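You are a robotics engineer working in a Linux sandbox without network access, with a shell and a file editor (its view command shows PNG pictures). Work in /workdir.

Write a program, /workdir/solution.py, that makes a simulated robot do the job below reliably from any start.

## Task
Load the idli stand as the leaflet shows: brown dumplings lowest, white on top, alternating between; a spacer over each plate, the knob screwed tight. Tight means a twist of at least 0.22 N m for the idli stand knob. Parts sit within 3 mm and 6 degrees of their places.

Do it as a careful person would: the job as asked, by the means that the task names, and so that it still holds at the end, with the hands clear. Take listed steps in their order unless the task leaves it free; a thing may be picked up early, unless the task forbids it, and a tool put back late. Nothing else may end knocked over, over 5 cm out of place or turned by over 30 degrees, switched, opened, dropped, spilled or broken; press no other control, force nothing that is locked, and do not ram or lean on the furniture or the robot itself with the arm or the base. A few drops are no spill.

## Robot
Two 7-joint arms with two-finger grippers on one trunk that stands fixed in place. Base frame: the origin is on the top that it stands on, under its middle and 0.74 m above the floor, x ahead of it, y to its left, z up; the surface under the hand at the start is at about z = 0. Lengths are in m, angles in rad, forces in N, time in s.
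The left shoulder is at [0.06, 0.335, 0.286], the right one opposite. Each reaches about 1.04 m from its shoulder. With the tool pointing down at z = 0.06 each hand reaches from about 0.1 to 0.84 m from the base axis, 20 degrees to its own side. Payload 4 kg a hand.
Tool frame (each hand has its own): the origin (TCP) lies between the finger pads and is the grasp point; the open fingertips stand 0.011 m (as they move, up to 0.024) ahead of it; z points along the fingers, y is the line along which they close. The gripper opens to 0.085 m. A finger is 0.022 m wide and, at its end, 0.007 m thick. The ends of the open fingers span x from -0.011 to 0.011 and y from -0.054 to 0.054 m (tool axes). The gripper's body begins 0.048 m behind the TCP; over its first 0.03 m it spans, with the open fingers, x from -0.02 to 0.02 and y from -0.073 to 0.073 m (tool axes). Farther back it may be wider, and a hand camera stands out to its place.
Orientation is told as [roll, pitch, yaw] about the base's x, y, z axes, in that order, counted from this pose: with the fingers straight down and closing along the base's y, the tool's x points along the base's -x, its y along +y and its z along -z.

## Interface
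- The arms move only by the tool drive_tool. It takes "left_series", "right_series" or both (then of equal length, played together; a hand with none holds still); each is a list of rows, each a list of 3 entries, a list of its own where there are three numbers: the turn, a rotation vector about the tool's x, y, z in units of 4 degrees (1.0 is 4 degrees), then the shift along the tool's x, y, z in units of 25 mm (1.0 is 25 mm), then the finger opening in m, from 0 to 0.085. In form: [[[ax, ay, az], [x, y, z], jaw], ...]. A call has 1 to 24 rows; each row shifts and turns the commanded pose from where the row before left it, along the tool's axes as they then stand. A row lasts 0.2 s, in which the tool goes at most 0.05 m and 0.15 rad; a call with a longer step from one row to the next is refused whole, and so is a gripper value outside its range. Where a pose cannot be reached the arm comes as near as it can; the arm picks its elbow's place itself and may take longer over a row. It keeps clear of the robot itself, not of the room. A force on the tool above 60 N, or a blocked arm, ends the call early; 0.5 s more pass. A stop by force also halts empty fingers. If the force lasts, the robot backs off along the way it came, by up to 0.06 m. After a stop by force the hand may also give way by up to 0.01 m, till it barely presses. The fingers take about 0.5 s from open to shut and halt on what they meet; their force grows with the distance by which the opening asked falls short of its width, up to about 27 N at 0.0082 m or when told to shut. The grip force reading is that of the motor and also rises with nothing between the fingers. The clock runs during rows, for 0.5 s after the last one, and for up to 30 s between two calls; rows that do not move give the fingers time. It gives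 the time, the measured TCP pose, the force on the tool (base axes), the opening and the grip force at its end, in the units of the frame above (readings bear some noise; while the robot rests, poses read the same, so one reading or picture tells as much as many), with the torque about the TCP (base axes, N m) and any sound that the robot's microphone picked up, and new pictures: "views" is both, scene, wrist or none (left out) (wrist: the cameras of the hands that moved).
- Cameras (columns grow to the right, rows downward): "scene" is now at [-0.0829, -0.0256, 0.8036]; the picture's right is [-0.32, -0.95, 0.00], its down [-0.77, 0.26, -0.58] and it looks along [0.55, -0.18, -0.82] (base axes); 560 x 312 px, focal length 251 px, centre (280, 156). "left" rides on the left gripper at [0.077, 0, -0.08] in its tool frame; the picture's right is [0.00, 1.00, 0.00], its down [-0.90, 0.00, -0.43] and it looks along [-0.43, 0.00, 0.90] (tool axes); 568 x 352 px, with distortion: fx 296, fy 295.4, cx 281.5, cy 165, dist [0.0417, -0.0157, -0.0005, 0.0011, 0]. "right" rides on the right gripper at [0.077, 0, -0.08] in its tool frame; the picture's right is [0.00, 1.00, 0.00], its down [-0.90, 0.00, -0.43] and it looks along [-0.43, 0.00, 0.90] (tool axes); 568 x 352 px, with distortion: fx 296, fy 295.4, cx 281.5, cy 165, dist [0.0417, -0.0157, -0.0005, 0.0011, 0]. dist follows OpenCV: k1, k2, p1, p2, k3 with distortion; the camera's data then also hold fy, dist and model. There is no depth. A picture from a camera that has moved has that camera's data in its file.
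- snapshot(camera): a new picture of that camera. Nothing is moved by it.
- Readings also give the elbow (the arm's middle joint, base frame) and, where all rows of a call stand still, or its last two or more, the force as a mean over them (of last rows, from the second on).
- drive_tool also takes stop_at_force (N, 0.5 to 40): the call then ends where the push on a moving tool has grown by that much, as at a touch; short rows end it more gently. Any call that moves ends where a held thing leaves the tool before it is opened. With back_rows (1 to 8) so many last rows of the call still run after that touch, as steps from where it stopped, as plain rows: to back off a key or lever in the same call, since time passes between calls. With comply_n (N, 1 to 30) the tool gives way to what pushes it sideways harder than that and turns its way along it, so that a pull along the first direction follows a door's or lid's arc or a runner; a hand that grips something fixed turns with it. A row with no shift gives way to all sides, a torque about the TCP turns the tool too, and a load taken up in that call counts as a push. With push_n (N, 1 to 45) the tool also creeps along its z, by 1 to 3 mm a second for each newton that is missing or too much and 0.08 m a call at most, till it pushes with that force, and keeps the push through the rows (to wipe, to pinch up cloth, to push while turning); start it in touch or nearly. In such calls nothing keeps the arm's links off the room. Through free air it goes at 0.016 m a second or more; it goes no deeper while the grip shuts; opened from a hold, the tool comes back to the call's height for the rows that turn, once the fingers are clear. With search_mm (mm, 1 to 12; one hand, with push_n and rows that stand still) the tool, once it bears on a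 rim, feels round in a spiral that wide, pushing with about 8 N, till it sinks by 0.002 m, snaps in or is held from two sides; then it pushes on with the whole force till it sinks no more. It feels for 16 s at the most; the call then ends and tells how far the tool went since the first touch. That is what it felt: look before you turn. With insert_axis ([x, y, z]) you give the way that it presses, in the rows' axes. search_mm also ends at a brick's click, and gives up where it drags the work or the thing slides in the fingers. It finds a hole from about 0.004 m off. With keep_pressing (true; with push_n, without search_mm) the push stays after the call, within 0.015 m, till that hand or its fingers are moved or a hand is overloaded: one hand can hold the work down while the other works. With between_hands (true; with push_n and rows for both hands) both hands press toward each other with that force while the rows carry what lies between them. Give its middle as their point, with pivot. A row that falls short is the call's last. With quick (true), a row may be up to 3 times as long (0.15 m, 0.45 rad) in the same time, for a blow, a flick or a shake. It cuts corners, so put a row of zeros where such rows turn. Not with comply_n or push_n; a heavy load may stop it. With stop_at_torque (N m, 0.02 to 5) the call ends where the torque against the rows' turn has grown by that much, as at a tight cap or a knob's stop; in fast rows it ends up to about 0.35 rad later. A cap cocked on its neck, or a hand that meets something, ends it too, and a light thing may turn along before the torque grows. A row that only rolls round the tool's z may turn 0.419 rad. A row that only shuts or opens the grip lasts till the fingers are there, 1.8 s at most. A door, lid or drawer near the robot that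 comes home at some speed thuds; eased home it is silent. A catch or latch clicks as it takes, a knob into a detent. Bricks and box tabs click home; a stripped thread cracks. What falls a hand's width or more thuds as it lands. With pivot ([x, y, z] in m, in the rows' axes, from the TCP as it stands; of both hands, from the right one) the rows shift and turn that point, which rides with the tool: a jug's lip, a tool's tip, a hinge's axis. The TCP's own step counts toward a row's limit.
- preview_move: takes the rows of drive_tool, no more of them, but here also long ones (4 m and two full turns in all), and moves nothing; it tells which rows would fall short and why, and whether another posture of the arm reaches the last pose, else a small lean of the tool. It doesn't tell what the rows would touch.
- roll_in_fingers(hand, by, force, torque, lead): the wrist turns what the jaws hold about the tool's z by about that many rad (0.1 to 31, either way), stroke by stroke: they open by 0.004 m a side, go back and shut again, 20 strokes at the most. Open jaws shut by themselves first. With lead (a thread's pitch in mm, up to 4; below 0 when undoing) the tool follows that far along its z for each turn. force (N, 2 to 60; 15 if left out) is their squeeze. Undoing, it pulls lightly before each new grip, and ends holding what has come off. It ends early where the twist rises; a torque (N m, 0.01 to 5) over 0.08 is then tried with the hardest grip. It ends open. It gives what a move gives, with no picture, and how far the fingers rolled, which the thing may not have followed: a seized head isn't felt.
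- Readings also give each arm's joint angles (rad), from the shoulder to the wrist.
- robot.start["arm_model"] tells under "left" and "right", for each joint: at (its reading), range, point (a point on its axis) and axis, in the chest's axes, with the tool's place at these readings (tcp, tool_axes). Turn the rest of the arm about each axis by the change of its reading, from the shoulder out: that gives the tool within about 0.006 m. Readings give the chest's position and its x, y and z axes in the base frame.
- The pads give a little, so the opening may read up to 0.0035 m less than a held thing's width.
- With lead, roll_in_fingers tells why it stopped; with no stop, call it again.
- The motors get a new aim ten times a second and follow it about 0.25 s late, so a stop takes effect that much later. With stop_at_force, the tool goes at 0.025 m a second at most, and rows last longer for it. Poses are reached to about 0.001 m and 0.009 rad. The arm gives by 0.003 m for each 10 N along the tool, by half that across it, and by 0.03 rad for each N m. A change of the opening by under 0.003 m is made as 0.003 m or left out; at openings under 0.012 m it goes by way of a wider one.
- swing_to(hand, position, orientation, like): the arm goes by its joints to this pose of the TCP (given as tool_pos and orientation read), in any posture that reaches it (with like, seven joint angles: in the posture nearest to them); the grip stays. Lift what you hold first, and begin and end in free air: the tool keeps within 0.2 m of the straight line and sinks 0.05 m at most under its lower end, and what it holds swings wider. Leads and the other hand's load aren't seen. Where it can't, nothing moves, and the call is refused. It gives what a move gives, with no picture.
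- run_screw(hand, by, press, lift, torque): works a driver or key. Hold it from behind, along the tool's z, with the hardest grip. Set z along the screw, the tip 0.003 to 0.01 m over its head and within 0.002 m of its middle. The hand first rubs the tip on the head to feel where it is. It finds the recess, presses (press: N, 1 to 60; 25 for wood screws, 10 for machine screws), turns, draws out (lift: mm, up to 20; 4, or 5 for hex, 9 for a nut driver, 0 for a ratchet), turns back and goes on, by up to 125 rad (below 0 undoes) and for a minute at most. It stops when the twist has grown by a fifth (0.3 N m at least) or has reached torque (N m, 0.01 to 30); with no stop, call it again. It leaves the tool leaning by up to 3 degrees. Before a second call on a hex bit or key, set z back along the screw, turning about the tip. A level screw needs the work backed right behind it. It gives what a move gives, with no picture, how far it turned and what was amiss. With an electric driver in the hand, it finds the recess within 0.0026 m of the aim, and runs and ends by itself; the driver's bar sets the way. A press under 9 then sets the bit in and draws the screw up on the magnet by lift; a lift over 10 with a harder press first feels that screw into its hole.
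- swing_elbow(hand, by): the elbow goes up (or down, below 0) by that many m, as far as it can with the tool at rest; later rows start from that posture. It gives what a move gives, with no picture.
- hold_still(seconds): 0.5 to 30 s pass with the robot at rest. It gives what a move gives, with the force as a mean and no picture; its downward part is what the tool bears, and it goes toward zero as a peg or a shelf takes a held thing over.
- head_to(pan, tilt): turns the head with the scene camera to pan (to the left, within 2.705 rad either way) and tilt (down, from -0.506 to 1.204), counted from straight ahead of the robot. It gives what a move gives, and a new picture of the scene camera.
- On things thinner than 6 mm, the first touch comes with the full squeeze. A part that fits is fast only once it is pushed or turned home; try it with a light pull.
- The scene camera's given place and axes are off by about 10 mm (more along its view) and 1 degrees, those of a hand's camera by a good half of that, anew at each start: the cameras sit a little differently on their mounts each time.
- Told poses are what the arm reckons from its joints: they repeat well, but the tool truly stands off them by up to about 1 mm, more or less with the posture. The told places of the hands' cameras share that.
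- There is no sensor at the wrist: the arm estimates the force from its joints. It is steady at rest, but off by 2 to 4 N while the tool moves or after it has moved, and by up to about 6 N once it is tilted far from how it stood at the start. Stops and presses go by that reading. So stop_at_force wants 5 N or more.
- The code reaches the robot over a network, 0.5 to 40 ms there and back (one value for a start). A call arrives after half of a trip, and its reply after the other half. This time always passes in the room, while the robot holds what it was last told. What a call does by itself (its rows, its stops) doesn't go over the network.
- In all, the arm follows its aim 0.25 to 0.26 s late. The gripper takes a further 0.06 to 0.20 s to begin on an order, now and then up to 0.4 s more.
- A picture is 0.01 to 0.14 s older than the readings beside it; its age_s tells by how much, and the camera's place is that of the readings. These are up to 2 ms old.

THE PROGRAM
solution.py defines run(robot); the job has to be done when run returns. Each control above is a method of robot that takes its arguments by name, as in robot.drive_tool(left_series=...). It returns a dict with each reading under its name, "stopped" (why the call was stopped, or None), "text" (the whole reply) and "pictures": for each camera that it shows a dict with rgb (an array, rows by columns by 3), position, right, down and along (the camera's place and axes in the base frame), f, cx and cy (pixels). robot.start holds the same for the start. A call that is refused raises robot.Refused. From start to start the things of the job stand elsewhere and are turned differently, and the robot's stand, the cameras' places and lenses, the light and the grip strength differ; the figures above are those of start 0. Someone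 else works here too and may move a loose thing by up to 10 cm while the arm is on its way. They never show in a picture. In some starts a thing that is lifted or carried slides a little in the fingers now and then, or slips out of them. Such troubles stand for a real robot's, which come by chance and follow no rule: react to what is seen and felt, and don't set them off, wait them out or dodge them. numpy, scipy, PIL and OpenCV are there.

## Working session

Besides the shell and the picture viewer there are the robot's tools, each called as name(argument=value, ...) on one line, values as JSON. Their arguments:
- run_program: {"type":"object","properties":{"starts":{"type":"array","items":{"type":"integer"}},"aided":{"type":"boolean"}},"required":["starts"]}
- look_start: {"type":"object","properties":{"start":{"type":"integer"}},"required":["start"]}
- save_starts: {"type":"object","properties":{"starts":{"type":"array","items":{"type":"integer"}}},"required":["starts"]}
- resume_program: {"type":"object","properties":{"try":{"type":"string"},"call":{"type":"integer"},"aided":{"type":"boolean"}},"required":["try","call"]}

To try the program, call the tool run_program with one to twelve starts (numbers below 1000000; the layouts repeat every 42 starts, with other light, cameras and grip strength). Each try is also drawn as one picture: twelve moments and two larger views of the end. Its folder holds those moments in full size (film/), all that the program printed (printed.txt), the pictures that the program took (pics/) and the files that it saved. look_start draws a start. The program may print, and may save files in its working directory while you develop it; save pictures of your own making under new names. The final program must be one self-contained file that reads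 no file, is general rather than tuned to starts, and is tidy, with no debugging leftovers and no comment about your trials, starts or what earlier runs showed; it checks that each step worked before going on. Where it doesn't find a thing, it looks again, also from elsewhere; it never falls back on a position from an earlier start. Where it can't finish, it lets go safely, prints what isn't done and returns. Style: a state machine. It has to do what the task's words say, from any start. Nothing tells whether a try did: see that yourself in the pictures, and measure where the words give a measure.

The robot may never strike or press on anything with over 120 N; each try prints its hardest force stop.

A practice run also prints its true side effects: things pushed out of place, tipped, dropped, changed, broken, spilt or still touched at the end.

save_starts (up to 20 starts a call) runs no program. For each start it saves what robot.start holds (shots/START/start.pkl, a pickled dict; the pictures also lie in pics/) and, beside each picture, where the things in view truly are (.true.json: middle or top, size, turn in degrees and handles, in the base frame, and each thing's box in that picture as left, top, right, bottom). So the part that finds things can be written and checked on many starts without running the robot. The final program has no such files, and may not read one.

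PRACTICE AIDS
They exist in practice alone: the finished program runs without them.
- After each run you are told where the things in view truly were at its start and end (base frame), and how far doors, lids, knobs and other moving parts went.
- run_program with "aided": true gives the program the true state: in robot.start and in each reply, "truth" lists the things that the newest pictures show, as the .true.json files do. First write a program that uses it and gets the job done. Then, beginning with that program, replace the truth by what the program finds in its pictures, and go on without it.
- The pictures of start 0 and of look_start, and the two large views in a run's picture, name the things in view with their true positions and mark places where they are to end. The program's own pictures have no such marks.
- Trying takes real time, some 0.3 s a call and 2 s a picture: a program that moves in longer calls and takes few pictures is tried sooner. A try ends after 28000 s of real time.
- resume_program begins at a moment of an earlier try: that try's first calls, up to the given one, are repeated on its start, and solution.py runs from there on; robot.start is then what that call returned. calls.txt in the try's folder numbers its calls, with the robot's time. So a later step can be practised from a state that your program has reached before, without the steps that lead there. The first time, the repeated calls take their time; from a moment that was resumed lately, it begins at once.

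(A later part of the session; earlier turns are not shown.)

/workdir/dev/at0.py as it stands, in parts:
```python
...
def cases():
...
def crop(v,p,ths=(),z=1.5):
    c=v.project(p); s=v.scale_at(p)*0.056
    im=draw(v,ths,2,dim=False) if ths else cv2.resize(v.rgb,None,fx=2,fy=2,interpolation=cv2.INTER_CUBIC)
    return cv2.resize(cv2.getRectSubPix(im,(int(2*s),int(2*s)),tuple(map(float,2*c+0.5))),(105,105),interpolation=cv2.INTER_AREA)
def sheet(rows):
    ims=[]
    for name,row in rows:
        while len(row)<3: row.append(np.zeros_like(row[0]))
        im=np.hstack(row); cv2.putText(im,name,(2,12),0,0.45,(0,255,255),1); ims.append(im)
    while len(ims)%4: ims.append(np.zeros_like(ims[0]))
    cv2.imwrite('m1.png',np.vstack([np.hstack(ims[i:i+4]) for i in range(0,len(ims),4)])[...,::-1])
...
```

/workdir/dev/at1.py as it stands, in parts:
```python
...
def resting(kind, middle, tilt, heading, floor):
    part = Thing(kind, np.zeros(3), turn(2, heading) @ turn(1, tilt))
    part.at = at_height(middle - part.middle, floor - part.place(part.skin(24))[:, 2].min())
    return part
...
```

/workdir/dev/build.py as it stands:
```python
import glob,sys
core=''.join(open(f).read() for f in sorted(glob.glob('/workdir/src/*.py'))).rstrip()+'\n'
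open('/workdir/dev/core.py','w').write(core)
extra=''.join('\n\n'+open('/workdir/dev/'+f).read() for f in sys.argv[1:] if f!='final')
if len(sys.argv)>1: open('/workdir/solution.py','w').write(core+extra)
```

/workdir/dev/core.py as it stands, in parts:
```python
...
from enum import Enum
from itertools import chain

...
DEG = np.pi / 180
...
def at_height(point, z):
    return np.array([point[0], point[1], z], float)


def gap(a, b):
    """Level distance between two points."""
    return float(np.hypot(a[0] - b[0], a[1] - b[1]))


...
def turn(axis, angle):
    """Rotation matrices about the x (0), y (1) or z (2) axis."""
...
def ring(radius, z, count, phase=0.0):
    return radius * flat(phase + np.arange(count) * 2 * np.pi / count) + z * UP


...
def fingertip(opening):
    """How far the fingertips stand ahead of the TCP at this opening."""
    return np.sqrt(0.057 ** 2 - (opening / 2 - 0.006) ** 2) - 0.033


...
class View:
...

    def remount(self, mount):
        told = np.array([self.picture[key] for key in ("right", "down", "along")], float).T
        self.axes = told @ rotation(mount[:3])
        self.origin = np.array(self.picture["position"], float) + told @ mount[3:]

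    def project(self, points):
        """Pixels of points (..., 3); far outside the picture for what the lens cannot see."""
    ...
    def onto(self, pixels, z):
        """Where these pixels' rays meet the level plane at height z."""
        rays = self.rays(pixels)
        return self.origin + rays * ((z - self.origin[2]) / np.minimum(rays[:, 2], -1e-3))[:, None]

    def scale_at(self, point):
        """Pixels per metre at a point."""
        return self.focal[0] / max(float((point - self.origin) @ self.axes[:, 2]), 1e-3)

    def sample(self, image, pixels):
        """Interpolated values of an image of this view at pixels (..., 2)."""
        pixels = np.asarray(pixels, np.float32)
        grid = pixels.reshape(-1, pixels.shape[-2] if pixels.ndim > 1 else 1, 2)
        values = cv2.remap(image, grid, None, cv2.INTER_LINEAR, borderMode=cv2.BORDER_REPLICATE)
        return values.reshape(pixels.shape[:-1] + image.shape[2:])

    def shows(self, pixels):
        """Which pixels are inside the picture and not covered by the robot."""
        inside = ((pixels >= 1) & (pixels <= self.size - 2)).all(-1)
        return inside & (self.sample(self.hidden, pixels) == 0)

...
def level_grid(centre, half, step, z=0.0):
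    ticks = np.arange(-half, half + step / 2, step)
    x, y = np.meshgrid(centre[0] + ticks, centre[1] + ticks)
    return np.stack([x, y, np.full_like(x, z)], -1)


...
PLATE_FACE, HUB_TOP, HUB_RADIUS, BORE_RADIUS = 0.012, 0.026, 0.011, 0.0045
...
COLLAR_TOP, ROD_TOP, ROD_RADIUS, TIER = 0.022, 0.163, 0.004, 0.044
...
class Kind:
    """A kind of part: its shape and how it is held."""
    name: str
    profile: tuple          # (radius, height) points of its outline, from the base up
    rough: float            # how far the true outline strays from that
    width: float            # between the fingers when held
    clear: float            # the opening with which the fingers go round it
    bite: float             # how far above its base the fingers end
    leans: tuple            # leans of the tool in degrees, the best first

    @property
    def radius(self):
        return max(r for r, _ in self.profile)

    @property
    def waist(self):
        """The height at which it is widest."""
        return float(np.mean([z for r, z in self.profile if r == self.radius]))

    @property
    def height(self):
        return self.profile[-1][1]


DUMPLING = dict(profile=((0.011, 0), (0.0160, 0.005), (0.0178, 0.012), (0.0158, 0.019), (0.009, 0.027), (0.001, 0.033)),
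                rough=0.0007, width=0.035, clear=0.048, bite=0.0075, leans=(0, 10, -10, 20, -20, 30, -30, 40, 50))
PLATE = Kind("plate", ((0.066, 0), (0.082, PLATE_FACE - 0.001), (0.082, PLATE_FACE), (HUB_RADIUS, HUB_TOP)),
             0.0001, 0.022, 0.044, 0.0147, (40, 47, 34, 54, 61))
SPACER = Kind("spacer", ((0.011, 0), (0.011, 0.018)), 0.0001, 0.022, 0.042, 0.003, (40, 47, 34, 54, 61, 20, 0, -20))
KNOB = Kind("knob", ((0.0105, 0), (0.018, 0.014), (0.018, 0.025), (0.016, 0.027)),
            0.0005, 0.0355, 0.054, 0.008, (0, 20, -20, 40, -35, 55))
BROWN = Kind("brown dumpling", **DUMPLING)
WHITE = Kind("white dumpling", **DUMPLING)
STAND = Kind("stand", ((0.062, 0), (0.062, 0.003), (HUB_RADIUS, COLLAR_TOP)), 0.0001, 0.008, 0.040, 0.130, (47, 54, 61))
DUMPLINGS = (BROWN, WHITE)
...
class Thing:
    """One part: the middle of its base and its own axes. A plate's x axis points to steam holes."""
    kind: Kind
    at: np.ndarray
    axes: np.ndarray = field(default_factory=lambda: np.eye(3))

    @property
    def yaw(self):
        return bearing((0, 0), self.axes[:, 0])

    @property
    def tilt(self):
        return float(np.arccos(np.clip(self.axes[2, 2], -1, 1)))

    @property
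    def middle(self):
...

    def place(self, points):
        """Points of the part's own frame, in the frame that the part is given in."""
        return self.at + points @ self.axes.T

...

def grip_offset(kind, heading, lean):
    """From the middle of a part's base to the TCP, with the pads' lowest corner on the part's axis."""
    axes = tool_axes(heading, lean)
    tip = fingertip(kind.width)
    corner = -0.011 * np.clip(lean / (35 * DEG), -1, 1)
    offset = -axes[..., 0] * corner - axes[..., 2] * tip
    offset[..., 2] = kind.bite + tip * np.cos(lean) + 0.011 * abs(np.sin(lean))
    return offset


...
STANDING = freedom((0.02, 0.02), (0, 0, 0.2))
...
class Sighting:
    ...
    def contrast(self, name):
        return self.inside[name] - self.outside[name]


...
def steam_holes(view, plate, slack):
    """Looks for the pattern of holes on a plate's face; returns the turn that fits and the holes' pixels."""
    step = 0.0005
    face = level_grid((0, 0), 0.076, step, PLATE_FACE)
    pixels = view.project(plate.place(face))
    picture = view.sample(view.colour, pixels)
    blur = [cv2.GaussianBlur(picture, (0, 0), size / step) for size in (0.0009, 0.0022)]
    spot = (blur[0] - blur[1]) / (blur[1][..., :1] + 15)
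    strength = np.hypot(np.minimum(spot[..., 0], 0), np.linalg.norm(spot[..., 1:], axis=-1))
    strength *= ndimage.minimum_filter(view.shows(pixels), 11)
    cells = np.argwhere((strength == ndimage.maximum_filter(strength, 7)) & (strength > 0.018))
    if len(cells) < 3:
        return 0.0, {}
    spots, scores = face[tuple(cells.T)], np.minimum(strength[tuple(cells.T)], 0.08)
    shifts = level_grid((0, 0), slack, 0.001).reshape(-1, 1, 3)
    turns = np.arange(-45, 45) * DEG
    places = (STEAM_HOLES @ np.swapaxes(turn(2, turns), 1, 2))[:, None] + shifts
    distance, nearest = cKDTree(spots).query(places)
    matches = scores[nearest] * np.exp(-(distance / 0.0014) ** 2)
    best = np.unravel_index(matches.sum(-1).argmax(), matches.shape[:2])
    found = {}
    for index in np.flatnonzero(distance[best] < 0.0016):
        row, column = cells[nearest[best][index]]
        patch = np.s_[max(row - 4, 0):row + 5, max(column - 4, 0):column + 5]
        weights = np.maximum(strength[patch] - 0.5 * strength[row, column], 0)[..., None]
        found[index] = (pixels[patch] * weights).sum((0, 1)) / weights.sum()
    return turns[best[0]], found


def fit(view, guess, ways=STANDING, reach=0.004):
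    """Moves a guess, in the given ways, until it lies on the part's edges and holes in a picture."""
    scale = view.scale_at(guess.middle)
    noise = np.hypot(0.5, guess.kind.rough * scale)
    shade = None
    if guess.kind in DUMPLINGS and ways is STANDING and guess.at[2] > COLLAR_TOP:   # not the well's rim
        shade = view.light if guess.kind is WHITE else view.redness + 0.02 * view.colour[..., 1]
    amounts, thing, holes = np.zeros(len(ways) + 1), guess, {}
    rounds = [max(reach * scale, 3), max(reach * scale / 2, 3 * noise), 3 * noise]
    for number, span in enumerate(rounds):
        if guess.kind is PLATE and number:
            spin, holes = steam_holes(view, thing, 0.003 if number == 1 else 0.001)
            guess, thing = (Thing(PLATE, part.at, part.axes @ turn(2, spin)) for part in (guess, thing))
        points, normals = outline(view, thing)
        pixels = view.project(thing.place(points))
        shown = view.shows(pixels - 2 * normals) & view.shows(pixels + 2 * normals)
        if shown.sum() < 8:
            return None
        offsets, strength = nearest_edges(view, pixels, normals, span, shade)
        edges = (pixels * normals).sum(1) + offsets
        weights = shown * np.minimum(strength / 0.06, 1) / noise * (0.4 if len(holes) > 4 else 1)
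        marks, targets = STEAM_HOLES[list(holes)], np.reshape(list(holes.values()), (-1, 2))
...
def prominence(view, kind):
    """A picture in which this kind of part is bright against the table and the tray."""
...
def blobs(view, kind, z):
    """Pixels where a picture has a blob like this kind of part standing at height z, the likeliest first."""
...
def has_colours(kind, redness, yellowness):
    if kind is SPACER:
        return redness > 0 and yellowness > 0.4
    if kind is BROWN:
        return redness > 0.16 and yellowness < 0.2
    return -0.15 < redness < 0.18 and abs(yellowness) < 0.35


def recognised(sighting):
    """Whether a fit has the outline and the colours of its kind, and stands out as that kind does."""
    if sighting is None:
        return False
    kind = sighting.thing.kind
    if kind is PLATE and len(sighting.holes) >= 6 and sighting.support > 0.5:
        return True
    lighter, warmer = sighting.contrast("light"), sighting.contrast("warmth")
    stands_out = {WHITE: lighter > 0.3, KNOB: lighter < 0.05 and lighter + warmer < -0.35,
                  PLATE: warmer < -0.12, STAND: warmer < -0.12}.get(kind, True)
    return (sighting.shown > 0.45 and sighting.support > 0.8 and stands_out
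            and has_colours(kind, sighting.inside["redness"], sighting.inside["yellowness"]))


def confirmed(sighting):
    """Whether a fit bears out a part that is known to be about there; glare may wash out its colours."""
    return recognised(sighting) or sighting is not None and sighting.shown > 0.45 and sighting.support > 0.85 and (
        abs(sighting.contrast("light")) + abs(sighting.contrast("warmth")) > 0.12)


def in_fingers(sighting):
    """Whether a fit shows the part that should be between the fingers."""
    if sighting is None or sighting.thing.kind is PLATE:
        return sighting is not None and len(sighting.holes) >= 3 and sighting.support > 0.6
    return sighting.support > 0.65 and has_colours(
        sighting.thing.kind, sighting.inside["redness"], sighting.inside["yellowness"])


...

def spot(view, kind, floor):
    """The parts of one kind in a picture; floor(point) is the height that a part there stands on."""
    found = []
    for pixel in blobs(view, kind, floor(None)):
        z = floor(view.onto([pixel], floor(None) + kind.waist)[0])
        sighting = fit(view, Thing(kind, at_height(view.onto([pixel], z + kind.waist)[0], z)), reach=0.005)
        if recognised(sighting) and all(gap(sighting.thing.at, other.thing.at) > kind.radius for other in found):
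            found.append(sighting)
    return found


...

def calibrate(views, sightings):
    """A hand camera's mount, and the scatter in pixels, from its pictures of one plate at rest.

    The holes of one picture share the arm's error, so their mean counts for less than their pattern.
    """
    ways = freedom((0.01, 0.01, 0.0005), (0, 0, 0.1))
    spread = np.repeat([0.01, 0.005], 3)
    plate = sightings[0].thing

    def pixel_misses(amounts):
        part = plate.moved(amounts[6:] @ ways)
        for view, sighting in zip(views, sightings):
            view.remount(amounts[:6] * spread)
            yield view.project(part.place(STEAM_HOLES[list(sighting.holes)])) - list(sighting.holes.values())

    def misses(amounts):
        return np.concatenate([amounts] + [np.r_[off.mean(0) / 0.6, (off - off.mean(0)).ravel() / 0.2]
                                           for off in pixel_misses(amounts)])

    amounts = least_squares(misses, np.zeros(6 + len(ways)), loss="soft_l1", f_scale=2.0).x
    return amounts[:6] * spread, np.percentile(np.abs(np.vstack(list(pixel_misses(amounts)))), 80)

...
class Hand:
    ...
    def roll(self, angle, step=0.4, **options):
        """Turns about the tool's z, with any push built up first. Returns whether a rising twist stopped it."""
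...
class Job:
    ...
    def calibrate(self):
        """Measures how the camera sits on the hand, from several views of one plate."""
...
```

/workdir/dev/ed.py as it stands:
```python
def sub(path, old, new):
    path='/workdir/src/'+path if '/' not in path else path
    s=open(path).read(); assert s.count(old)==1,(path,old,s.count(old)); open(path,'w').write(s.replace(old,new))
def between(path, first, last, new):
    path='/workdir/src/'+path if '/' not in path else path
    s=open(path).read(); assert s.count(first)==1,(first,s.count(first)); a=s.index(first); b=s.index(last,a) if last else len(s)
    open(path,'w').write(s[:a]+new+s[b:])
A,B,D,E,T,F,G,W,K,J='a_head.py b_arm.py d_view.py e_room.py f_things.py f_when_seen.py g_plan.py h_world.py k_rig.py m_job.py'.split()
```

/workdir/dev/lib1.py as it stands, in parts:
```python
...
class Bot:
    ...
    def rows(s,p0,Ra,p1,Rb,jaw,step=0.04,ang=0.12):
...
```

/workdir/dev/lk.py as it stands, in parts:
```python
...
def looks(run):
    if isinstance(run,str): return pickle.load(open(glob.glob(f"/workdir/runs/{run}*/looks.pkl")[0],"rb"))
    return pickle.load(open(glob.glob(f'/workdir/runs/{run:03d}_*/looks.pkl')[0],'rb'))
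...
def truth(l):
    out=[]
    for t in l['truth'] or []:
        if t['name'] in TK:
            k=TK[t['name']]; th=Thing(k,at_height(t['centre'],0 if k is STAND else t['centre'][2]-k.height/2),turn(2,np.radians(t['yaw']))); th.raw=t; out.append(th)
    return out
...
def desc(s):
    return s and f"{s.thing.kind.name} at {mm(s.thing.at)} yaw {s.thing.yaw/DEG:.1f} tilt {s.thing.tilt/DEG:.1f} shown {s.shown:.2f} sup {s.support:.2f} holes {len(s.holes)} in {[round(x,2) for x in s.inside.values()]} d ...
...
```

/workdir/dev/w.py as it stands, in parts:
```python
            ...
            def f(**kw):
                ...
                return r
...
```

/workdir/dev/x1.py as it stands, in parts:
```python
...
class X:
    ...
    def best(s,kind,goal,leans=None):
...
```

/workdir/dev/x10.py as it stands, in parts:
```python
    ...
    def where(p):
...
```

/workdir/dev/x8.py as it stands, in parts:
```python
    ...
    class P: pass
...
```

```bash
cd /workdir/dev; cp -r ../src /tmp/src_w6; cat > /tmp/e.py <<'EOF'
from ed import *
sub(A,'from itertools import chain','from functools import cached_property\nfrom itertools import chain, islice')
sub(D,'''    def remount(self, mount):''','''    @cached_property
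    def slopes(self):
        """How fast the colour changes to the right and downward, against the brightness there."""
        colour = cv2.GaussianBlur(self.colour, (0, 0), 0.8)
        return [np.gradient(colour, axis=axis) / (colour[..., :1] + 15) for axis in (1, 0)]

    def remount(self, mount):''')
sub(T,'''    leans: tuple            # leans of the tool in degrees, the best first
''','''    leans: tuple            # leans of the tool in degrees, the best first
    rests: tuple = ()       # tilts in degrees at which it lies when it has toppled
''')
between(T,'DUMPLING = dict(','BROWN = Kind','''DUMPLING = dict(profile=((0.011, 0), (0.0160, 0.005), (0.0178, 0.012), (0.0158, 0.019), (0.009, 0.027), (0.001, 0.033)),
                rough=0.0007, width=0.035, clear=0.048, bite=0.0075, leans=(0, 10, -10, 20, -20, 30, -30, 40, 50),
                rests=(73, 92, 135))
PLATE = Kind("plate", ((0.066, 0), (0.082, PLATE_FACE - 0.001), (0.082, PLATE_FACE), (HUB_RADIUS, HUB_TOP)),
             0.0001, 0.022, 0.044, 0.0147, (40, 47, 34, 54, 61))
SPACER = Kind("spacer", ((0.011, 0), (0.011, 0.018)),
              0.0001, 0.022, 0.042, 0.003, (40, 47, 34, 54, 61, 20, 0, -20), (90,))
KNOB = Kind("knob", ((0.0105, 0), (0.018, 0.014), (0.018, 0.025), (0.016, 0.027)),
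            0.0005, 0.0355, 0.054, 0.008, (0, 20, -20, 40, -35, 55), (62, 90, 180))
''')
sub(T,'''    axes: np.ndarray = field(default_factory=lambda: np.eye(3))
''','''    axes: np.ndarray = field(default_factory=lambda: np.eye(3))
    doubt: bool = False     # whether it has fallen, and has not been looked at closely since
    credit: int = 0         # how many pictures may fail to show it before it counts as gone
''')
sub(T,'''    def place(self, points):''','''    @property
    def bottom(self):
        """The height of its lowest point."""
        sine = np.sin(self.tilt)
        return self.at[2] + min(z * self.axes[2, 2] - radius * sine for radius, z in self.kind.profile)

    @property
    def upset(self):
        """Whether it has toppled, or may have."""
        return self.doubt or self.tilt > 30 * DEG

    def place(self, points):''')
sub(T,'''def grip_offset(''','''def resting(kind, middle, floor, tilt=0.0, heading=0.0):
    """A part that lies on a floor, tilted toward a heading."""
    part = Thing(kind, np.zeros(3), turn(2, heading) @ turn(1, tilt))
    part.at = at_height(middle - part.middle, floor - part.bottom)
    return part


def finger_drop(kind, lean):
    """How far below the TCP the fingers' lowest corner is while they hold this kind of part."""
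    return fingertip(kind.width) * np.cos(lean) + 0.011 * np.abs(np.sin(lean))


def grip_offset(''')
between(T,'''    tip = fingertip(kind.width)
    corner''',None,'''    corner = -0.011 * np.clip(lean / (35 * DEG), -1, 1)
    offset = -axes[..., 0] * corner - axes[..., 2] * fingertip(kind.width)
    offset[..., 2] = kind.bite + finger_drop(kind, lean)
    return offset
''')

# steam holes give the moved plate
sub(F,'''returns the turn that fits and the holes' pixels."""''','''returns the plate that fits and the holes' pixels."""''')
sub(F,"face = level_grid((0, 0), 0.076, step, PLATE_FACE)","face = level_grid((0, 0), 0.073 + max(slack, 0.003), step, PLATE_FACE)")
sub(F,"        return 0.0, {}\n","        return plate, {}\n")
sub(F,"    return turns[best[0]], found","    return Thing(PLATE, plate.place(shifts[best[1], 0]), plate.axes @ turn(2, turns[best[0]])), found")
sub(F,'''            spin, holes = steam_holes(view, thing, 0.003 if number == 1 else 0.001)
            guess, thing = (Thing(PLATE, part.at, part.axes @ turn(2, spin)) for part in (guess, thing))
''','''            turned, holes = steam_holes(view, thing, 0.003 if number == 1 else 0.001)
            guess, thing = (Thing(PLATE, part.at, part.axes @ thing.axes.T @ turned.axes) for part in (guess, thing))
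''')
sub(F,"if guess.kind in DUMPLINGS and ways is STANDING and guess.at[2] > COLLAR_TOP:","if guess.kind in DUMPLINGS and ways is STANDING and guess.bottom > COLLAR_TOP:")
between(F,'def recognised(','def confirmed(','''def resembles(sighting):
    """Whether a fit has the colours of its kind and stands out as that kind does, be it upright or not."""
    if sighting is None:
        return False
    kind = sighting.thing.kind
    lighter, warmer = sighting.contrast("light"), sighting.contrast("warmth")
    stands_out = {WHITE: lighter > 0.3, KNOB: lighter < 0.05 and lighter + warmer < -0.35,
                  PLATE: warmer < -0.12, STAND: warmer < -0.12}.get(kind, True)
    return (sighting.shown > 0.45 and sighting.support > 0.5 and stands_out
            and has_colours(kind, sighting.inside["redness"], sighting.inside["yellowness"]))


def recognised(sighting):
    """Whether a fit has the outline of its kind as well, or a plate's holes."""
    return sighting is not None and (len(sighting.holes) >= 6 and sighting.support > 0.5
                                     or sighting.support > 0.8 and resembles(sighting))


''')
sub(F,'''    return sighting.support > 0.65 and has_colours(
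        sighting.thing.kind,''','''    return sighting.support > (0.8 if sighting.thing.kind in DUMPLINGS else 0.65) and has_colours(
        sighting.thing.kind,''')
between(F,'def spot(','def calibrate(','''def spot(view, kind, floor, accept=recognised):
    """The parts of one kind in a picture; floor(point) is the height that a part there stands on."""
    found = []
    for pixel in blobs(view, kind, floor(None)):
        z = floor(view.onto([pixel], floor(None) + kind.waist)[0])
        sighting = fit(view, Thing(kind, at_height(view.onto([pixel], z + kind.waist)[0], z)), reach=0.005)
        if accept(sighting) and all(gap(sighting.thing.at, other.thing.at) > kind.radius for other in found):
            found.append(sighting)
    return found


def blobs_near(view, part, within):
    """A part moved to each of the blobs of its kind that are near it, the nearest first."""
    pixels = blobs(view, part.kind, part.bottom)
    shifts = view.onto(pixels, part.middle[2]) - part.middle if pixels else []
    return [Thing(part.kind, part.at + shift, part.axes) for shift in sorted(shifts, key=np.linalg.norm)
            if np.linalg.norm(shift) < within]


def find_near(view, guess, ways, accept, others=()):
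    """Fits a part at its expected place; failing that, where its like shows nearby, away from the others."""
    sighting = fit(view, guess, ways, reach=0.007)
    if accept(sighting):
        return sighting
    guesses = blobs_near(view, guess, 0.15)
    if guess.kind is PLATE:
        patterns = (steam_holes(view, plate, 0.016) for plate in [guess] + guesses[:3])
        guesses = chain((plate for plate, holes in patterns if len(holes) >= 5), guesses)
    for moved in guesses:
        sighting = fit(view, moved, ways, reach=0.005)
        if accept(sighting) and (recognised(sighting) or guess.upset) and all(
                gap(sighting.thing.at, other.at) > 0.03 for other in others):
            return sighting
    return None


def evenly(corners, count):
    """Evenly spaced pixels along a closed line, and its normals there."""
    corners = np.vstack([corners, corners[:1]])
    run = np.r_[0, np.cumsum(np.linalg.norm(np.diff(corners, axis=0), axis=1))]
    pixels = np.stack([np.interp(np.linspace(0, run[-1], count, endpoint=False), run, axis) for axis in corners.T], -1)
    along = np.roll(pixels, 1, 0) - np.roll(pixels, -1, 0)
    return pixels, along[:, ::-1] * (1, -1) / np.maximum(np.linalg.norm(along, axis=1, keepdims=True), 1e-6)


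def edge_match(view, part):
    """How well a picture's edges run along a part's outline and its base, and the shift at which they do."""
    skin = view.project(part.place(part.skin(36)))
    lines = [evenly(cv2.convexHull(skin.astype(np.float32))[:, 0], 60)]
    if (view.origin - part.at) @ part.axes[:, 2] < 0:
        lines.append(evenly(skin[:36], 24))
    pixels, normals = map(np.vstack, zip(*lines))
    shifts = level_grid((0, 0), 0.005 * view.scale_at(part.middle), 1.0)[..., :2].reshape(-1, 1, 2)
    right, down = (view.sample(slope, pixels + shifts) for slope in view.slopes)
    across = np.linalg.norm(right * normals[:, :1] + down * normals[:, 1:], axis=-1)
    along = np.linalg.norm(right * normals[:, 1:] - down * normals[:, :1], axis=-1)
    scores = ((across - along) / (across + along + 0.05) * view.shows(pixels + shifts)).mean(1)
    shifted = view.onto(view.project(part.middle) + shifts[scores.argmax()], part.middle[2])[0]
    return scores.max(), shifted - part.middle


def pleats(view, dumpling):
    """How plainly the ten pleats of an upright dumpling show round its tip, from 0 to 1."""
    heights = np.arange(0.015, 0.0291, 0.002)
    radii = np.interp(heights, *np.array(dumpling.kind.profile).T[::-1])
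    rings = np.array([ring(radius, z, 60) for radius, z in zip(radii, heights)])
    shifts = level_grid((0, 0), 0.002 * view.scale_at(dumpling.middle), 1.0)[..., :2].reshape(-1, 1, 1, 2)
    pixels = view.project(dumpling.place(rings)) + shifts
    light = view.sample(view.light, pixels)
    ripple = np.clip((light - ndimage.uniform_filter1d(light, 6, axis=-1, mode="wrap")) * view.shows(pixels), -0.03, 0.03)
    power = np.abs(np.fft.rfft(ripple.mean(1), axis=-1)) ** 2
    return float((power[:, 10] / (power[:, 3:20].sum(1) + 1e-9)).max())


def attitude(views, guess):
    """How a part lies, by pictures from several sides, and how well that fits them; the first tells its place."""
    kind, floor = guess.kind, guess.bottom
    poses = [(0.0, 0.0)] + [(tilt * DEG, heading * DEG) for tilt in kind.rests
                            for heading in range(0, 360 if tilt < 180 else 1, 15)]
    scores, parts = np.zeros(len(poses)), None
    for view in views:
        middle = (blobs_near(view, guess, 0.02) + [guess])[0].middle
        options = [resting(kind, middle, floor, *pose) for pose in poses]
        matches, shifts = zip(*(edge_match(view, option) for option in options))
        options = [option.moved(np.r_[shift, 0, 0, 0]) for option, shift in zip(options, shifts)]
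        scores += matches
        if kind in DUMPLINGS:
            scores[0] += 0.2 * (pleats(view, options[0]) - 0.27)
        parts = parts or options
    return parts[scores.argmax()], scores.max() / len(views)


''')
EOF
python3 /tmp/e.py; python3 build.py; cat > at3.py <<'EOF'
from at0 import *
import time
rng=np.random.default_rng(0); rows=[]
for n,k,V,mid,t in cases():
    t0=time.time(); g=resting(k,mid+np.r_[rng.normal(0,0.004,2),0],0)
    p,s=attitude(V,g); f=fit(V[0],p)
    len_=[min([gap(x.thing.middle,mid) for x in spot(v,k,lambda _:0,resembles)]+[9])<0.012 for v in V]
    bg=attitude(V,resting(k,mid+[0.045,0.02,0],0))[1]
    print(n,k.name[:5],t,'>',round(p.tilt/DEG),f'{s:.2f} bg {bg:.2f}',len(V),f and f'{f.support:.2f}','RC'[0]*int(resembles(f))+'C'*int(confirmed(f)),''.join('+' if x else '-' for x in len_),f'{gap(p.middle,mid)*1e3:.0f}',end=' | ')
    if k not in DUMPLINGS: rows.append((f'{n} {t}',[crop(V[0],mid,[f.thing if f else p])]+[crop(v,mid) for v in V[1:]]))
sheet(rows)
EOF
time python3 at3.py
```

```text
Traceback (most recent call last):
  File "/tmp/e.py", line 1, in <module>
    from ed import *
ModuleNotFoundError: No module named 'ed'
Traceback (most recent call last):
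  File "/workdir/dev/at3.py", line 5, in <module>
    t0=time.time(); g=resting(k,mid+np.r_[rng.normal(0,0.004,2),0],0)
                      ^^^^^^^
NameError: name 'resting' is not defined

real	0m2.264s
user	0m1.372s
sys	0m0.277s
```

```bash
cd /workdir/dev; PYTHONPATH=. python3 /tmp/e.py; python3 build.py; time python3 at3.py
```

```text
7.0 knob None > 0 0.49 bg 0.12 2 1.00 RC ++ 2 | 7.1 brown 92 > 92 0.31 bg 0.06 3 0.85 RC +++ 5 | 7.2 brown 0 > 0 0.37 bg 0.07 3 0.81 RC -++ 2 | 7.3 brown 92 > 73 0.23 bg 0.09 3 0.81 RC +-+ 6 | 7.4 brown 135 > 73 0.25 bg 0.10 3 0.69 R -+- 3 | 7.5 brown 0 > 0 0.28 bg 0.07 3 0.88 RC +-+ 1 | 7.8 white 0 > 0 0.57 bg 0.09 3 1.00 RC +++ 1 | 7.10 white None > 135 0.11 bg 0.09 3 None  --- 6 | 7.11 white None > 135 0.11 bg 0.10 3 None  --- 3 | 7.12 white None > 135 0.09 bg 0.09 3 None  --- 1 | 7.13 space None > 90 0.11 bg 0.12 2 0.54  -- 3 | 7.15 space None > 90 0.05 bg 0.05 2 None  -- 5 | 2.0 knob None > 62 0.30 bg 0.10 3 0.75 R +++ 5 | 2.1 brown 92 > 73 0.20 bg 0.06 3 0.54 R --- 21 | 2.2 brown 135 > 73 0.32 bg 0.07 3 0.79 R -+- 4 | 2.3 brown 92 > 92 0.29 bg 0.09 3 0.77 R -++ 2 | 2.4 brown 92 > 92 0.30 bg 0.06 3 0.71 R -++ 5 | 2.5 brown 0 > 0 0.26 bg 0.06 3 0.73 R --- 6 | 2.6 white 92 > 92 0.50 bg 0.07 3 1.00 RC +++ 4 | 2.7 brown 135 > 135 0.33 bg 0.07 3 0.90 RC +-- 5 | 2.8 white 0 > 0 0.57 bg 0.07 3 1.00 RC +++ 1 | 2.9 white 135 > 135 0.42 bg 0.09 3 1.00 RC ++- 2 | 2.10 white None > 135 0.07 bg 0.06 3 None  --- 6 | 2.12 white None > 92 0.07 bg 0.10 3 None  --- 8 | 2.13 space None > 90 0.09 bg 0.12 2 None  -- 10 | 2.14 space 0 > 0 0.65 bg 0.14 3 1.00 RC +++ 0 | 2.15 space None > 90 0.08 bg 0.05 3 None  --- 7 | 5.1 brown 73 > 92 0.13 bg 0.04 1 0.65 R - 2 | 5.3 brown 0 > 0 0.23 bg 0.07 1 0.92 RC - 1 | 5.4 brown 0 > 0 0.22 bg 0.07 1 0.94 RC -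 2 | 5.6 brown 0 > 0 0.22 bg 0.07 1 0.90 RC + 2 | 5.11 space 90 > 90 0.44 bg 0.09 1 None  + 1 | 5.12 space 21 > 0 0.35 bg 0.05 1 None  - 3 | 1.0 brown 0 > 0 0.22 bg 0.06 1 0.90 RC + 1 | 1.1 brown 0 > 0 0.30 bg 0.05 1 1.00 RC + 0 | 1.2 brown 0 > 73 0.19 bg 0.05 1 0.85 RC + 1 | 1.4 brown 0 > 0 0.23 bg 0.05 1 0.88 RC + 0 | 1.5 white 0 > 0 0.48 bg 0.23 1 1.00 RC + 1 | 1.7 white 0 > 0 0.48 bg 0.22 1 1.00 RC + 1 | 1.8 white 0 > 0 0.61 bg 0.04 1 1.00 RC + 1 | 1.9 white 0 > 0 0.57 bg 0.04 1 1.00 RC + 0 | 1.10 space 180 > 0 0.72 bg 0.12 1 1.00 RC + 0 | 1.11 space 0 > 0 0.68 bg 0.06 1 1.00 RC + 1 | 1.12 space 0 > 0 0.71 bg 0.07 1 1.00 RC + 2 | 
real	2m18.837s
user	2m16.850s
sys	0m0.327s
```

```bash
cd /workdir/dev; cat > at4.py <<'EOF'
from at0 import *
ims=[]
for n,k,V,mid,t in cases():
    if n not in ('2.1','2.5','7.4','5.3','2.2','2.7'): continue
    for v in V[:1]:
        B=blobs(v,k,0); im=cv2.resize(v.rgb,None,fx=1,fy=1)
        for b in B: cv2.circle(im,tuple(np.round(b).astype(int).tolist()),4,(255,0,0),1)
        cv2.circle(im,tuple(np.round(v.project(mid)).astype(int).tolist()),2,(0,0,255),1)
        s=fit(v,resting(k,mid,0),reach=0.005); print(n,desc(s), s and [round(x,2) for x in s.outside.values()])
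        p=prominence(v,k); c=v.project(mid).round().astype(int); 
        pm=np.clip((p-np.median(p))*300+100,0,255).astype(np.uint8)
        sl=np.s_[max(c[1]-90,0):max(c[1]-90,0)+180,c[0]-110:c[0]+110]
        ims.append(np.vstack([im[sl],np.dstack([pm]*3)[sl]]))
cv2.imwrite('m1.png',np.hstack(ims)[...,::-1])
EOF
python3 at4.py
```

```text
7.4 brown dumpling at [ 522.9 -140.2    0. ] yaw -0.7 tilt 0.0 shown 1.00 sup 0.77 holes 0 in [4.4, 0.6, 0.3, 0.0] dl 0.22 dw -0.10 [4.18, 0.69, 0.31, 0.06]
2.1 brown dumpling at [ 552.7 -187.7    0. ] yaw -12.4 tilt 0.0 shown 1.00 sup 0.73 holes 0 in [4.25, 0.61, 0.33, -0.05] dl 0.47 dw -0.11 [3.78, 0.72, 0.35, 0.03]
2.2 brown dumpling at [615.4 -92.5   0. ] yaw 1.1 tilt 0.0 shown 1.00 sup 0.88 holes 0 in [3.83, 0.68, 0.35, -0.02] dl 0.14 dw -0.06 [3.68, 0.74, 0.35, 0.02]
2.5 brown dumpling at [222.7 -77.    0. ] yaw 10.2 tilt 0.0 shown 1.00 sup 0.83 holes 0 in [4.36, 0.61, 0.34, -0.07] dl 0.07 dw -0.07 [4.28, 0.68, 0.35, -0.02]
2.7 brown dumpling at [ 236.6 -188.7    0. ] yaw 2.7 tilt 0.0 shown 1.00 sup 0.92 holes 0 in [4.36, 0.6, 0.33, -0.07] dl 0.01 dw -0.10 [4.35, 0.69, 0.35, -0.02]
5.3 brown dumpling at [269.8  69.3   0. ] yaw 3.0 tilt 0.0 shown 1.00 sup 0.96 holes 0 in [4.33, 0.54, 0.29, -0.04] dl 0.16 dw -0.05 [4.18, 0.59, 0.3, 0.0]
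```

View /workdir/dev/m1.png

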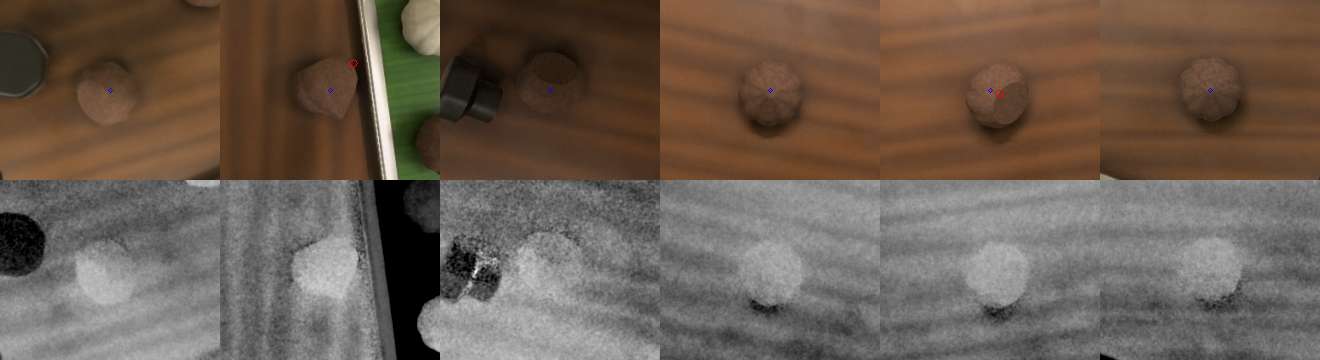

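```bash
cd /workdir/dev; cat > at5.py <<'EOF'
from at0 import *
def maps(v,z=0.0):
    kind=BROWN; step=0.0015
    grid=level_grid(v.onto([v.centre],z)[0],min(1.0*(v.origin[2]-z),0.4),step,z+0.015)
    px=v.project(grid); shown=v.shows(px)
    red=(v.sample(cv2.GaussianBlur(v.redness,(0,0),1.5),px)>0.16)&(v.sample(v.yellowness,px)<0.3)
    m=(cv2.erode((shown&red).astype(np.uint8),np.ones((3,3)))).astype(np.float32)
    K=level_grid((0,0),step*18,step); r=np.linalg.norm(K,axis=-1)
    def blob(val):
        out=[]; ok=True
        for area,need in ((r<0.015,0.8),((r>0.019)&(r<0.027),0.3)):
            t,s=(cv2.filter2D(i,-1,area/area.sum(),borderType=cv2.BORDER_CONSTANT) for i in (val*m,m)); out.append(t/np.maximum(s,0.01)); ok=ok&(s>need)
        return (out[0]-out[1])*ok,ok
    w,ok=blob(v.sample(-v.warmth,px)); y=blob(v.sample(-v.yellowness,px))[0]
    c=cv2.GaussianBlur(v.sample(v.colour,px),(0,0),0.8); gy,gx=np.gradient(c,axis=(0,1))/(c[...,:1]+15)
    e=(gx**2+gy**2).sum(-1)+0.02**2; c2=(gx**2-gy**2).sum(-1)/e*shown; s2=(2*gx*gy).sum(-1)/e*shown
    ph=2*np.arctan2(K[...,1],K[...,0]); ring_=np.exp(-((r-0.0175)/0.002)**2); ring_/=ring_.sum()
    rd=(cv2.filter2D(c2.astype(np.float32),-1,ring_*np.cos(ph))+cv2.filter2D(s2.astype(np.float32),-1,ring_*np.sin(ph)))*ok
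    return grid,w,y,rd
if __name__=='__main__':
  R=[]
  for run in ('041_start7','041_start2','038_start5','038_start1'):
    ls=looks(run); known=[]
    for l in ls:
        v=view(l); T=[t for t in truth(l) if t.kind is BROWN]
        if not T or l['load']: continue
        grid,w,y,rd=maps(v)
        on=[t for t in T if t.raw['centre'][2]<0.02 and v.shows(v.project(at_height(t.at,0.015))) and np.median(v.sample(v.redness,v.project(at_height(t.at,0.005)+ring(0.03,0,12))))>0.15]
        near=lambda t,d:np.linalg.norm((grid-t.at)[...,:2],axis=-1)<d
        bg=np.ones(w.shape,bool)
        for t in T: bg&=~near(t,0.03)
        S={'w+y':w+y,'y':y,'w':w,'rd':rd,'all':w+y+0.5*rd}
        for t in on:
            if near(t,0.006).any() and np.abs(w[near(t,0.006)]).max()>0: R.append((run[-1],1,v.scale_at(t.middle),[s[near(t,0.006)].max() for s in S.values()]))
        R.append((run[-1],0,0,[s[bg].max() for s in S.values()]))
  for st in '7251':
    for pos in (1,0):
        X=np.array([r[3] for r in R if r[0]==st and r[1]==pos])
        if len(X): print(st,pos,len(X),*[f'{n} '+'/'.join(f'{x:.2f}' for x in np.percentile(X[:,i],(10,50,90))) for i,n in enumerate(S)])
  print(np.percentile([r[2] for r in R if r[1]],(10,50,90)))
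EOF
time python3 at5.py
```

```text
7 1 81 w+y -0.04/0.16/0.26 y 0.01/0.06/0.09 w -0.05/0.10/0.17 rd 0.33/0.47/0.60 all 0.09/0.31/0.53
7 0 45 w+y 0.09/0.11/0.19 y 0.03/0.03/0.04 w 0.06/0.09/0.15 rd 0.25/0.32/0.39 all 0.16/0.19/0.24
2 1 95 w+y -0.02/0.16/0.29 y 0.02/0.06/0.10 w -0.03/0.09/0.19 rd 0.30/0.42/0.57 all 0.13/0.31/0.54
2 0 59 w+y 0.09/0.12/0.19 y 0.03/0.03/0.05 w 0.07/0.09/0.15 rd 0.24/0.30/0.39 all 0.16/0.20/0.25
5 1 19 w+y 0.11/0.17/0.24 y 0.05/0.06/0.08 w 0.07/0.11/0.16 rd 0.34/0.48/0.58 all 0.30/0.40/0.51
5 0 20 w+y 0.11/0.12/0.19 y 0.03/0.03/0.04 w 0.09/0.10/0.15 rd 0.28/0.33/0.39 all 0.17/0.20/0.21
1 1 18 w+y 0.07/0.23/0.29 y 0.03/0.08/0.10 w 0.04/0.15/0.19 rd 0.29/0.47/0.62 all 0.13/0.43/0.57
1 0 22 w+y 0.09/0.10/0.13 y 0.03/0.03/0.04 w 0.07/0.08/0.10 rd 0.27/0.31/0.34 all 0.17/0.19/0.21
[ 888.7 1233.8 1753.5]
real	0m39.843s
user	0m39.142s
sys	0m1.187s
```

```bash
cd /workdir/dev; cat > /tmp/e.py <<'EOF'
from ed import *
between(F,'def blobs(view','def has_colours(','''def disc_contrast(values, counts, step, radius, least=(0.4, 0.4)):
    """On a grid, by how much a disc's values pass those round it; nan where too few cells count."""
    radii = np.linalg.norm(level_grid((0, 0), step * np.ceil((1.2 * radius + 0.0075) / step), step), axis=-1)
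    counts, means = counts.astype(np.float32), []
    for area, enough in zip((radii < radius, (radii > radius + step) & (radii < radii[0].min() + step / 2)), least):
        total, share = (cv2.filter2D(image, -1, area / area.sum(), borderType=cv2.BORDER_CONSTANT)
                        for image in (values * counts, counts))
        means.append(total / np.where(share > enough, share, np.nan))
    return means[0] - means[1]


def roundness(colours, step, radius):
    """On a grid, how well the edges round each cell run along a circle."""
    colours = cv2.GaussianBlur(colours, (0, 0), 0.8)
    down, right = np.gradient(colours, axis=(0, 1)) / (colours[..., :1] + 15)
    edges = ((right + 1j * down) ** 2).sum(-1) / ((right ** 2 + down ** 2).sum(-1) + 0.0004)
    offsets = level_grid((0, 0), step * np.ceil(1.5 * radius / step), step) @ (1, 1j, 0)
    band = np.exp(-((np.abs(offsets) - radius) / 0.002) ** 2)
    circle = band / band.sum() * np.exp(2j * np.angle(offsets))
    return sum(cv2.filter2D(part(edges).astype(np.float32), -1, part(circle)) for part in (np.real, np.imag))


def blobs(view, kind, z):
    """Pixels where a picture has a blob like this kind of part standing at height z, the likeliest first."""
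    def canvas(step, spread):
        half = min(spread * (view.origin[2] - z), 0.5)
        return view.project(level_grid(view.onto([view.centre], z)[0], half, step, z + kind.waist))

    def peaks(pixels, step, score, least):
        score = np.nan_to_num(score)
        best = (score == ndimage.maximum_filter(score, int(2 * kind.radius / step))) & (score > least)
        around = ring(0.55 * kind.radius * view.focal[0] / (view.origin[2] - z), 0, 12)[:, :2]
        return [pixel for pixel in pixels[best][np.argsort(-score[best])] if has_colours(
            kind, *(np.median(view.sample(image, pixel + around)) for image in (view.redness, view.yellowness)))]

    step = 0.004 if kind.radius > 0.05 else 0.0025
    pixels = canvas(step, 1.4)
    contrast = disc_contrast(view.sample(prominence(view, kind), pixels), view.shows(pixels), step, kind.radius)
    found = peaks(pixels, step, contrast, 0.12)[:9]
    if kind is BROWN:       # on the table's wood it shows more by its round outline than by its colour
        step = 0.0015
        pixels = canvas(step, 1.0)
        redness, yellowness = (view.sample(image, pixels) for image in (view.redness, view.yellowness))
        brown = ndimage.binary_erosion(view.shows(pixels) & (ndimage.uniform_filter(redness) > 0.16) & (yellowness < 0.3))
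        score = roundness(view.sample(view.colour, pixels), step, kind.radius) + 6 * np.minimum(
            disc_contrast(-yellowness, brown, step, kind.radius - 0.0015, (0.75, 0.3)), 0.08)
        found = peaks(pixels, step, score, 0.5)[:3] + found
    return found


''')
EOF
PYTHONPATH=. python3 /tmp/e.py; python3 build.py; cat > at6.py <<'EOF'
from at0 import *
from multiprocessing import Pool
def one(run):
    ls=looks(run); R=[];FP=[];n=0
    for i,l in enumerate(ls):
        v=view(l); T=[t for t in truth(l) if t.kind is BROWN]
        if not T or l['load']: continue
        on=[t for t in T if t.raw['centre'][2]<0.02 and v.shows(v.project(at_height(t.at,0.015)+ring(0.02,0,8))).all() and gap(t.at,v.onto([v.centre],0)[0])<0.8*v.origin[2] and np.median(v.sample(v.redness,v.project(at_height(t.at,0.005)+ring(0.03,0,12))))>0.15]
        B=blobs(v,BROWN,0); P=v.onto(B,0.014) if B else []
        S=spot(v,BROWN,lambda _:0,resembles); n+=1
        for t in on: R.append((any(gap(p,t.at)<0.012 for p in P),any(gap(s.thing.at,t.at)<0.012 for s in S),any(gap(s.thing.at,t.at)<0.012 and recognised(s) for s in S)))
        for s in S:
            if all(gap(s.thing.at,t.at)>0.02 for t in T) and np.median(v.sample(v.redness,v.project(s.thing.at+ring(0.03,0,12))))>0.15: FP.append((round(s.support,2),round(edge_match(v,s.thing)[0],2)))
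        R2=[round(edge_match(v,s.thing)[0],2) for s in S if any(gap(s.thing.at,t.at)<0.012 for t in on)]
        one.E=getattr(one,'E',[])+R2
    print(run,n,len(R),np.mean(R,0).round(2).tolist(),'true edge',np.percentile(one.E,(5,20,50)).tolist(),'FP',len(FP),np.percentile(FP,(50,90,100),axis=0).T.round(2).tolist() if FP else ''); one.E=[]
with Pool(2) as P: P.map(one,('041_start7','041_start2','038_start5','038_start1'),1)
EOF
time OMP_NUM_THREADS=1 python3 at6.py
```

```text
041_start7 45 68 [0.76, 0.76, 0.29] true edge [0.1955, 0.23, 0.255] FP 7 [[0.56, 0.62, 0.67], [0.17, 0.17, 0.18]]
038_start5 20 20 [0.85, 0.85, 0.65] true edge [0.17, 0.18, 0.19] FP 6 [[0.58, 0.64, 0.68], [0.08, 0.13, 0.13]]
041_start2 59 81 [0.84, 0.81, 0.48] true edge [0.19, 0.21, 0.255] FP 28 [[0.57, 0.63, 0.79], [0.08, 0.16, 0.35]]
038_start1 22 16 [0.81, 0.81, 0.81] true edge [0.182, 0.2, 0.28] FP 16 [[0.58, 0.7, 0.74], [0.16, 0.22, 0.23]]
real	0m56.161s
user	1m39.825s
sys	0m1.864s
```

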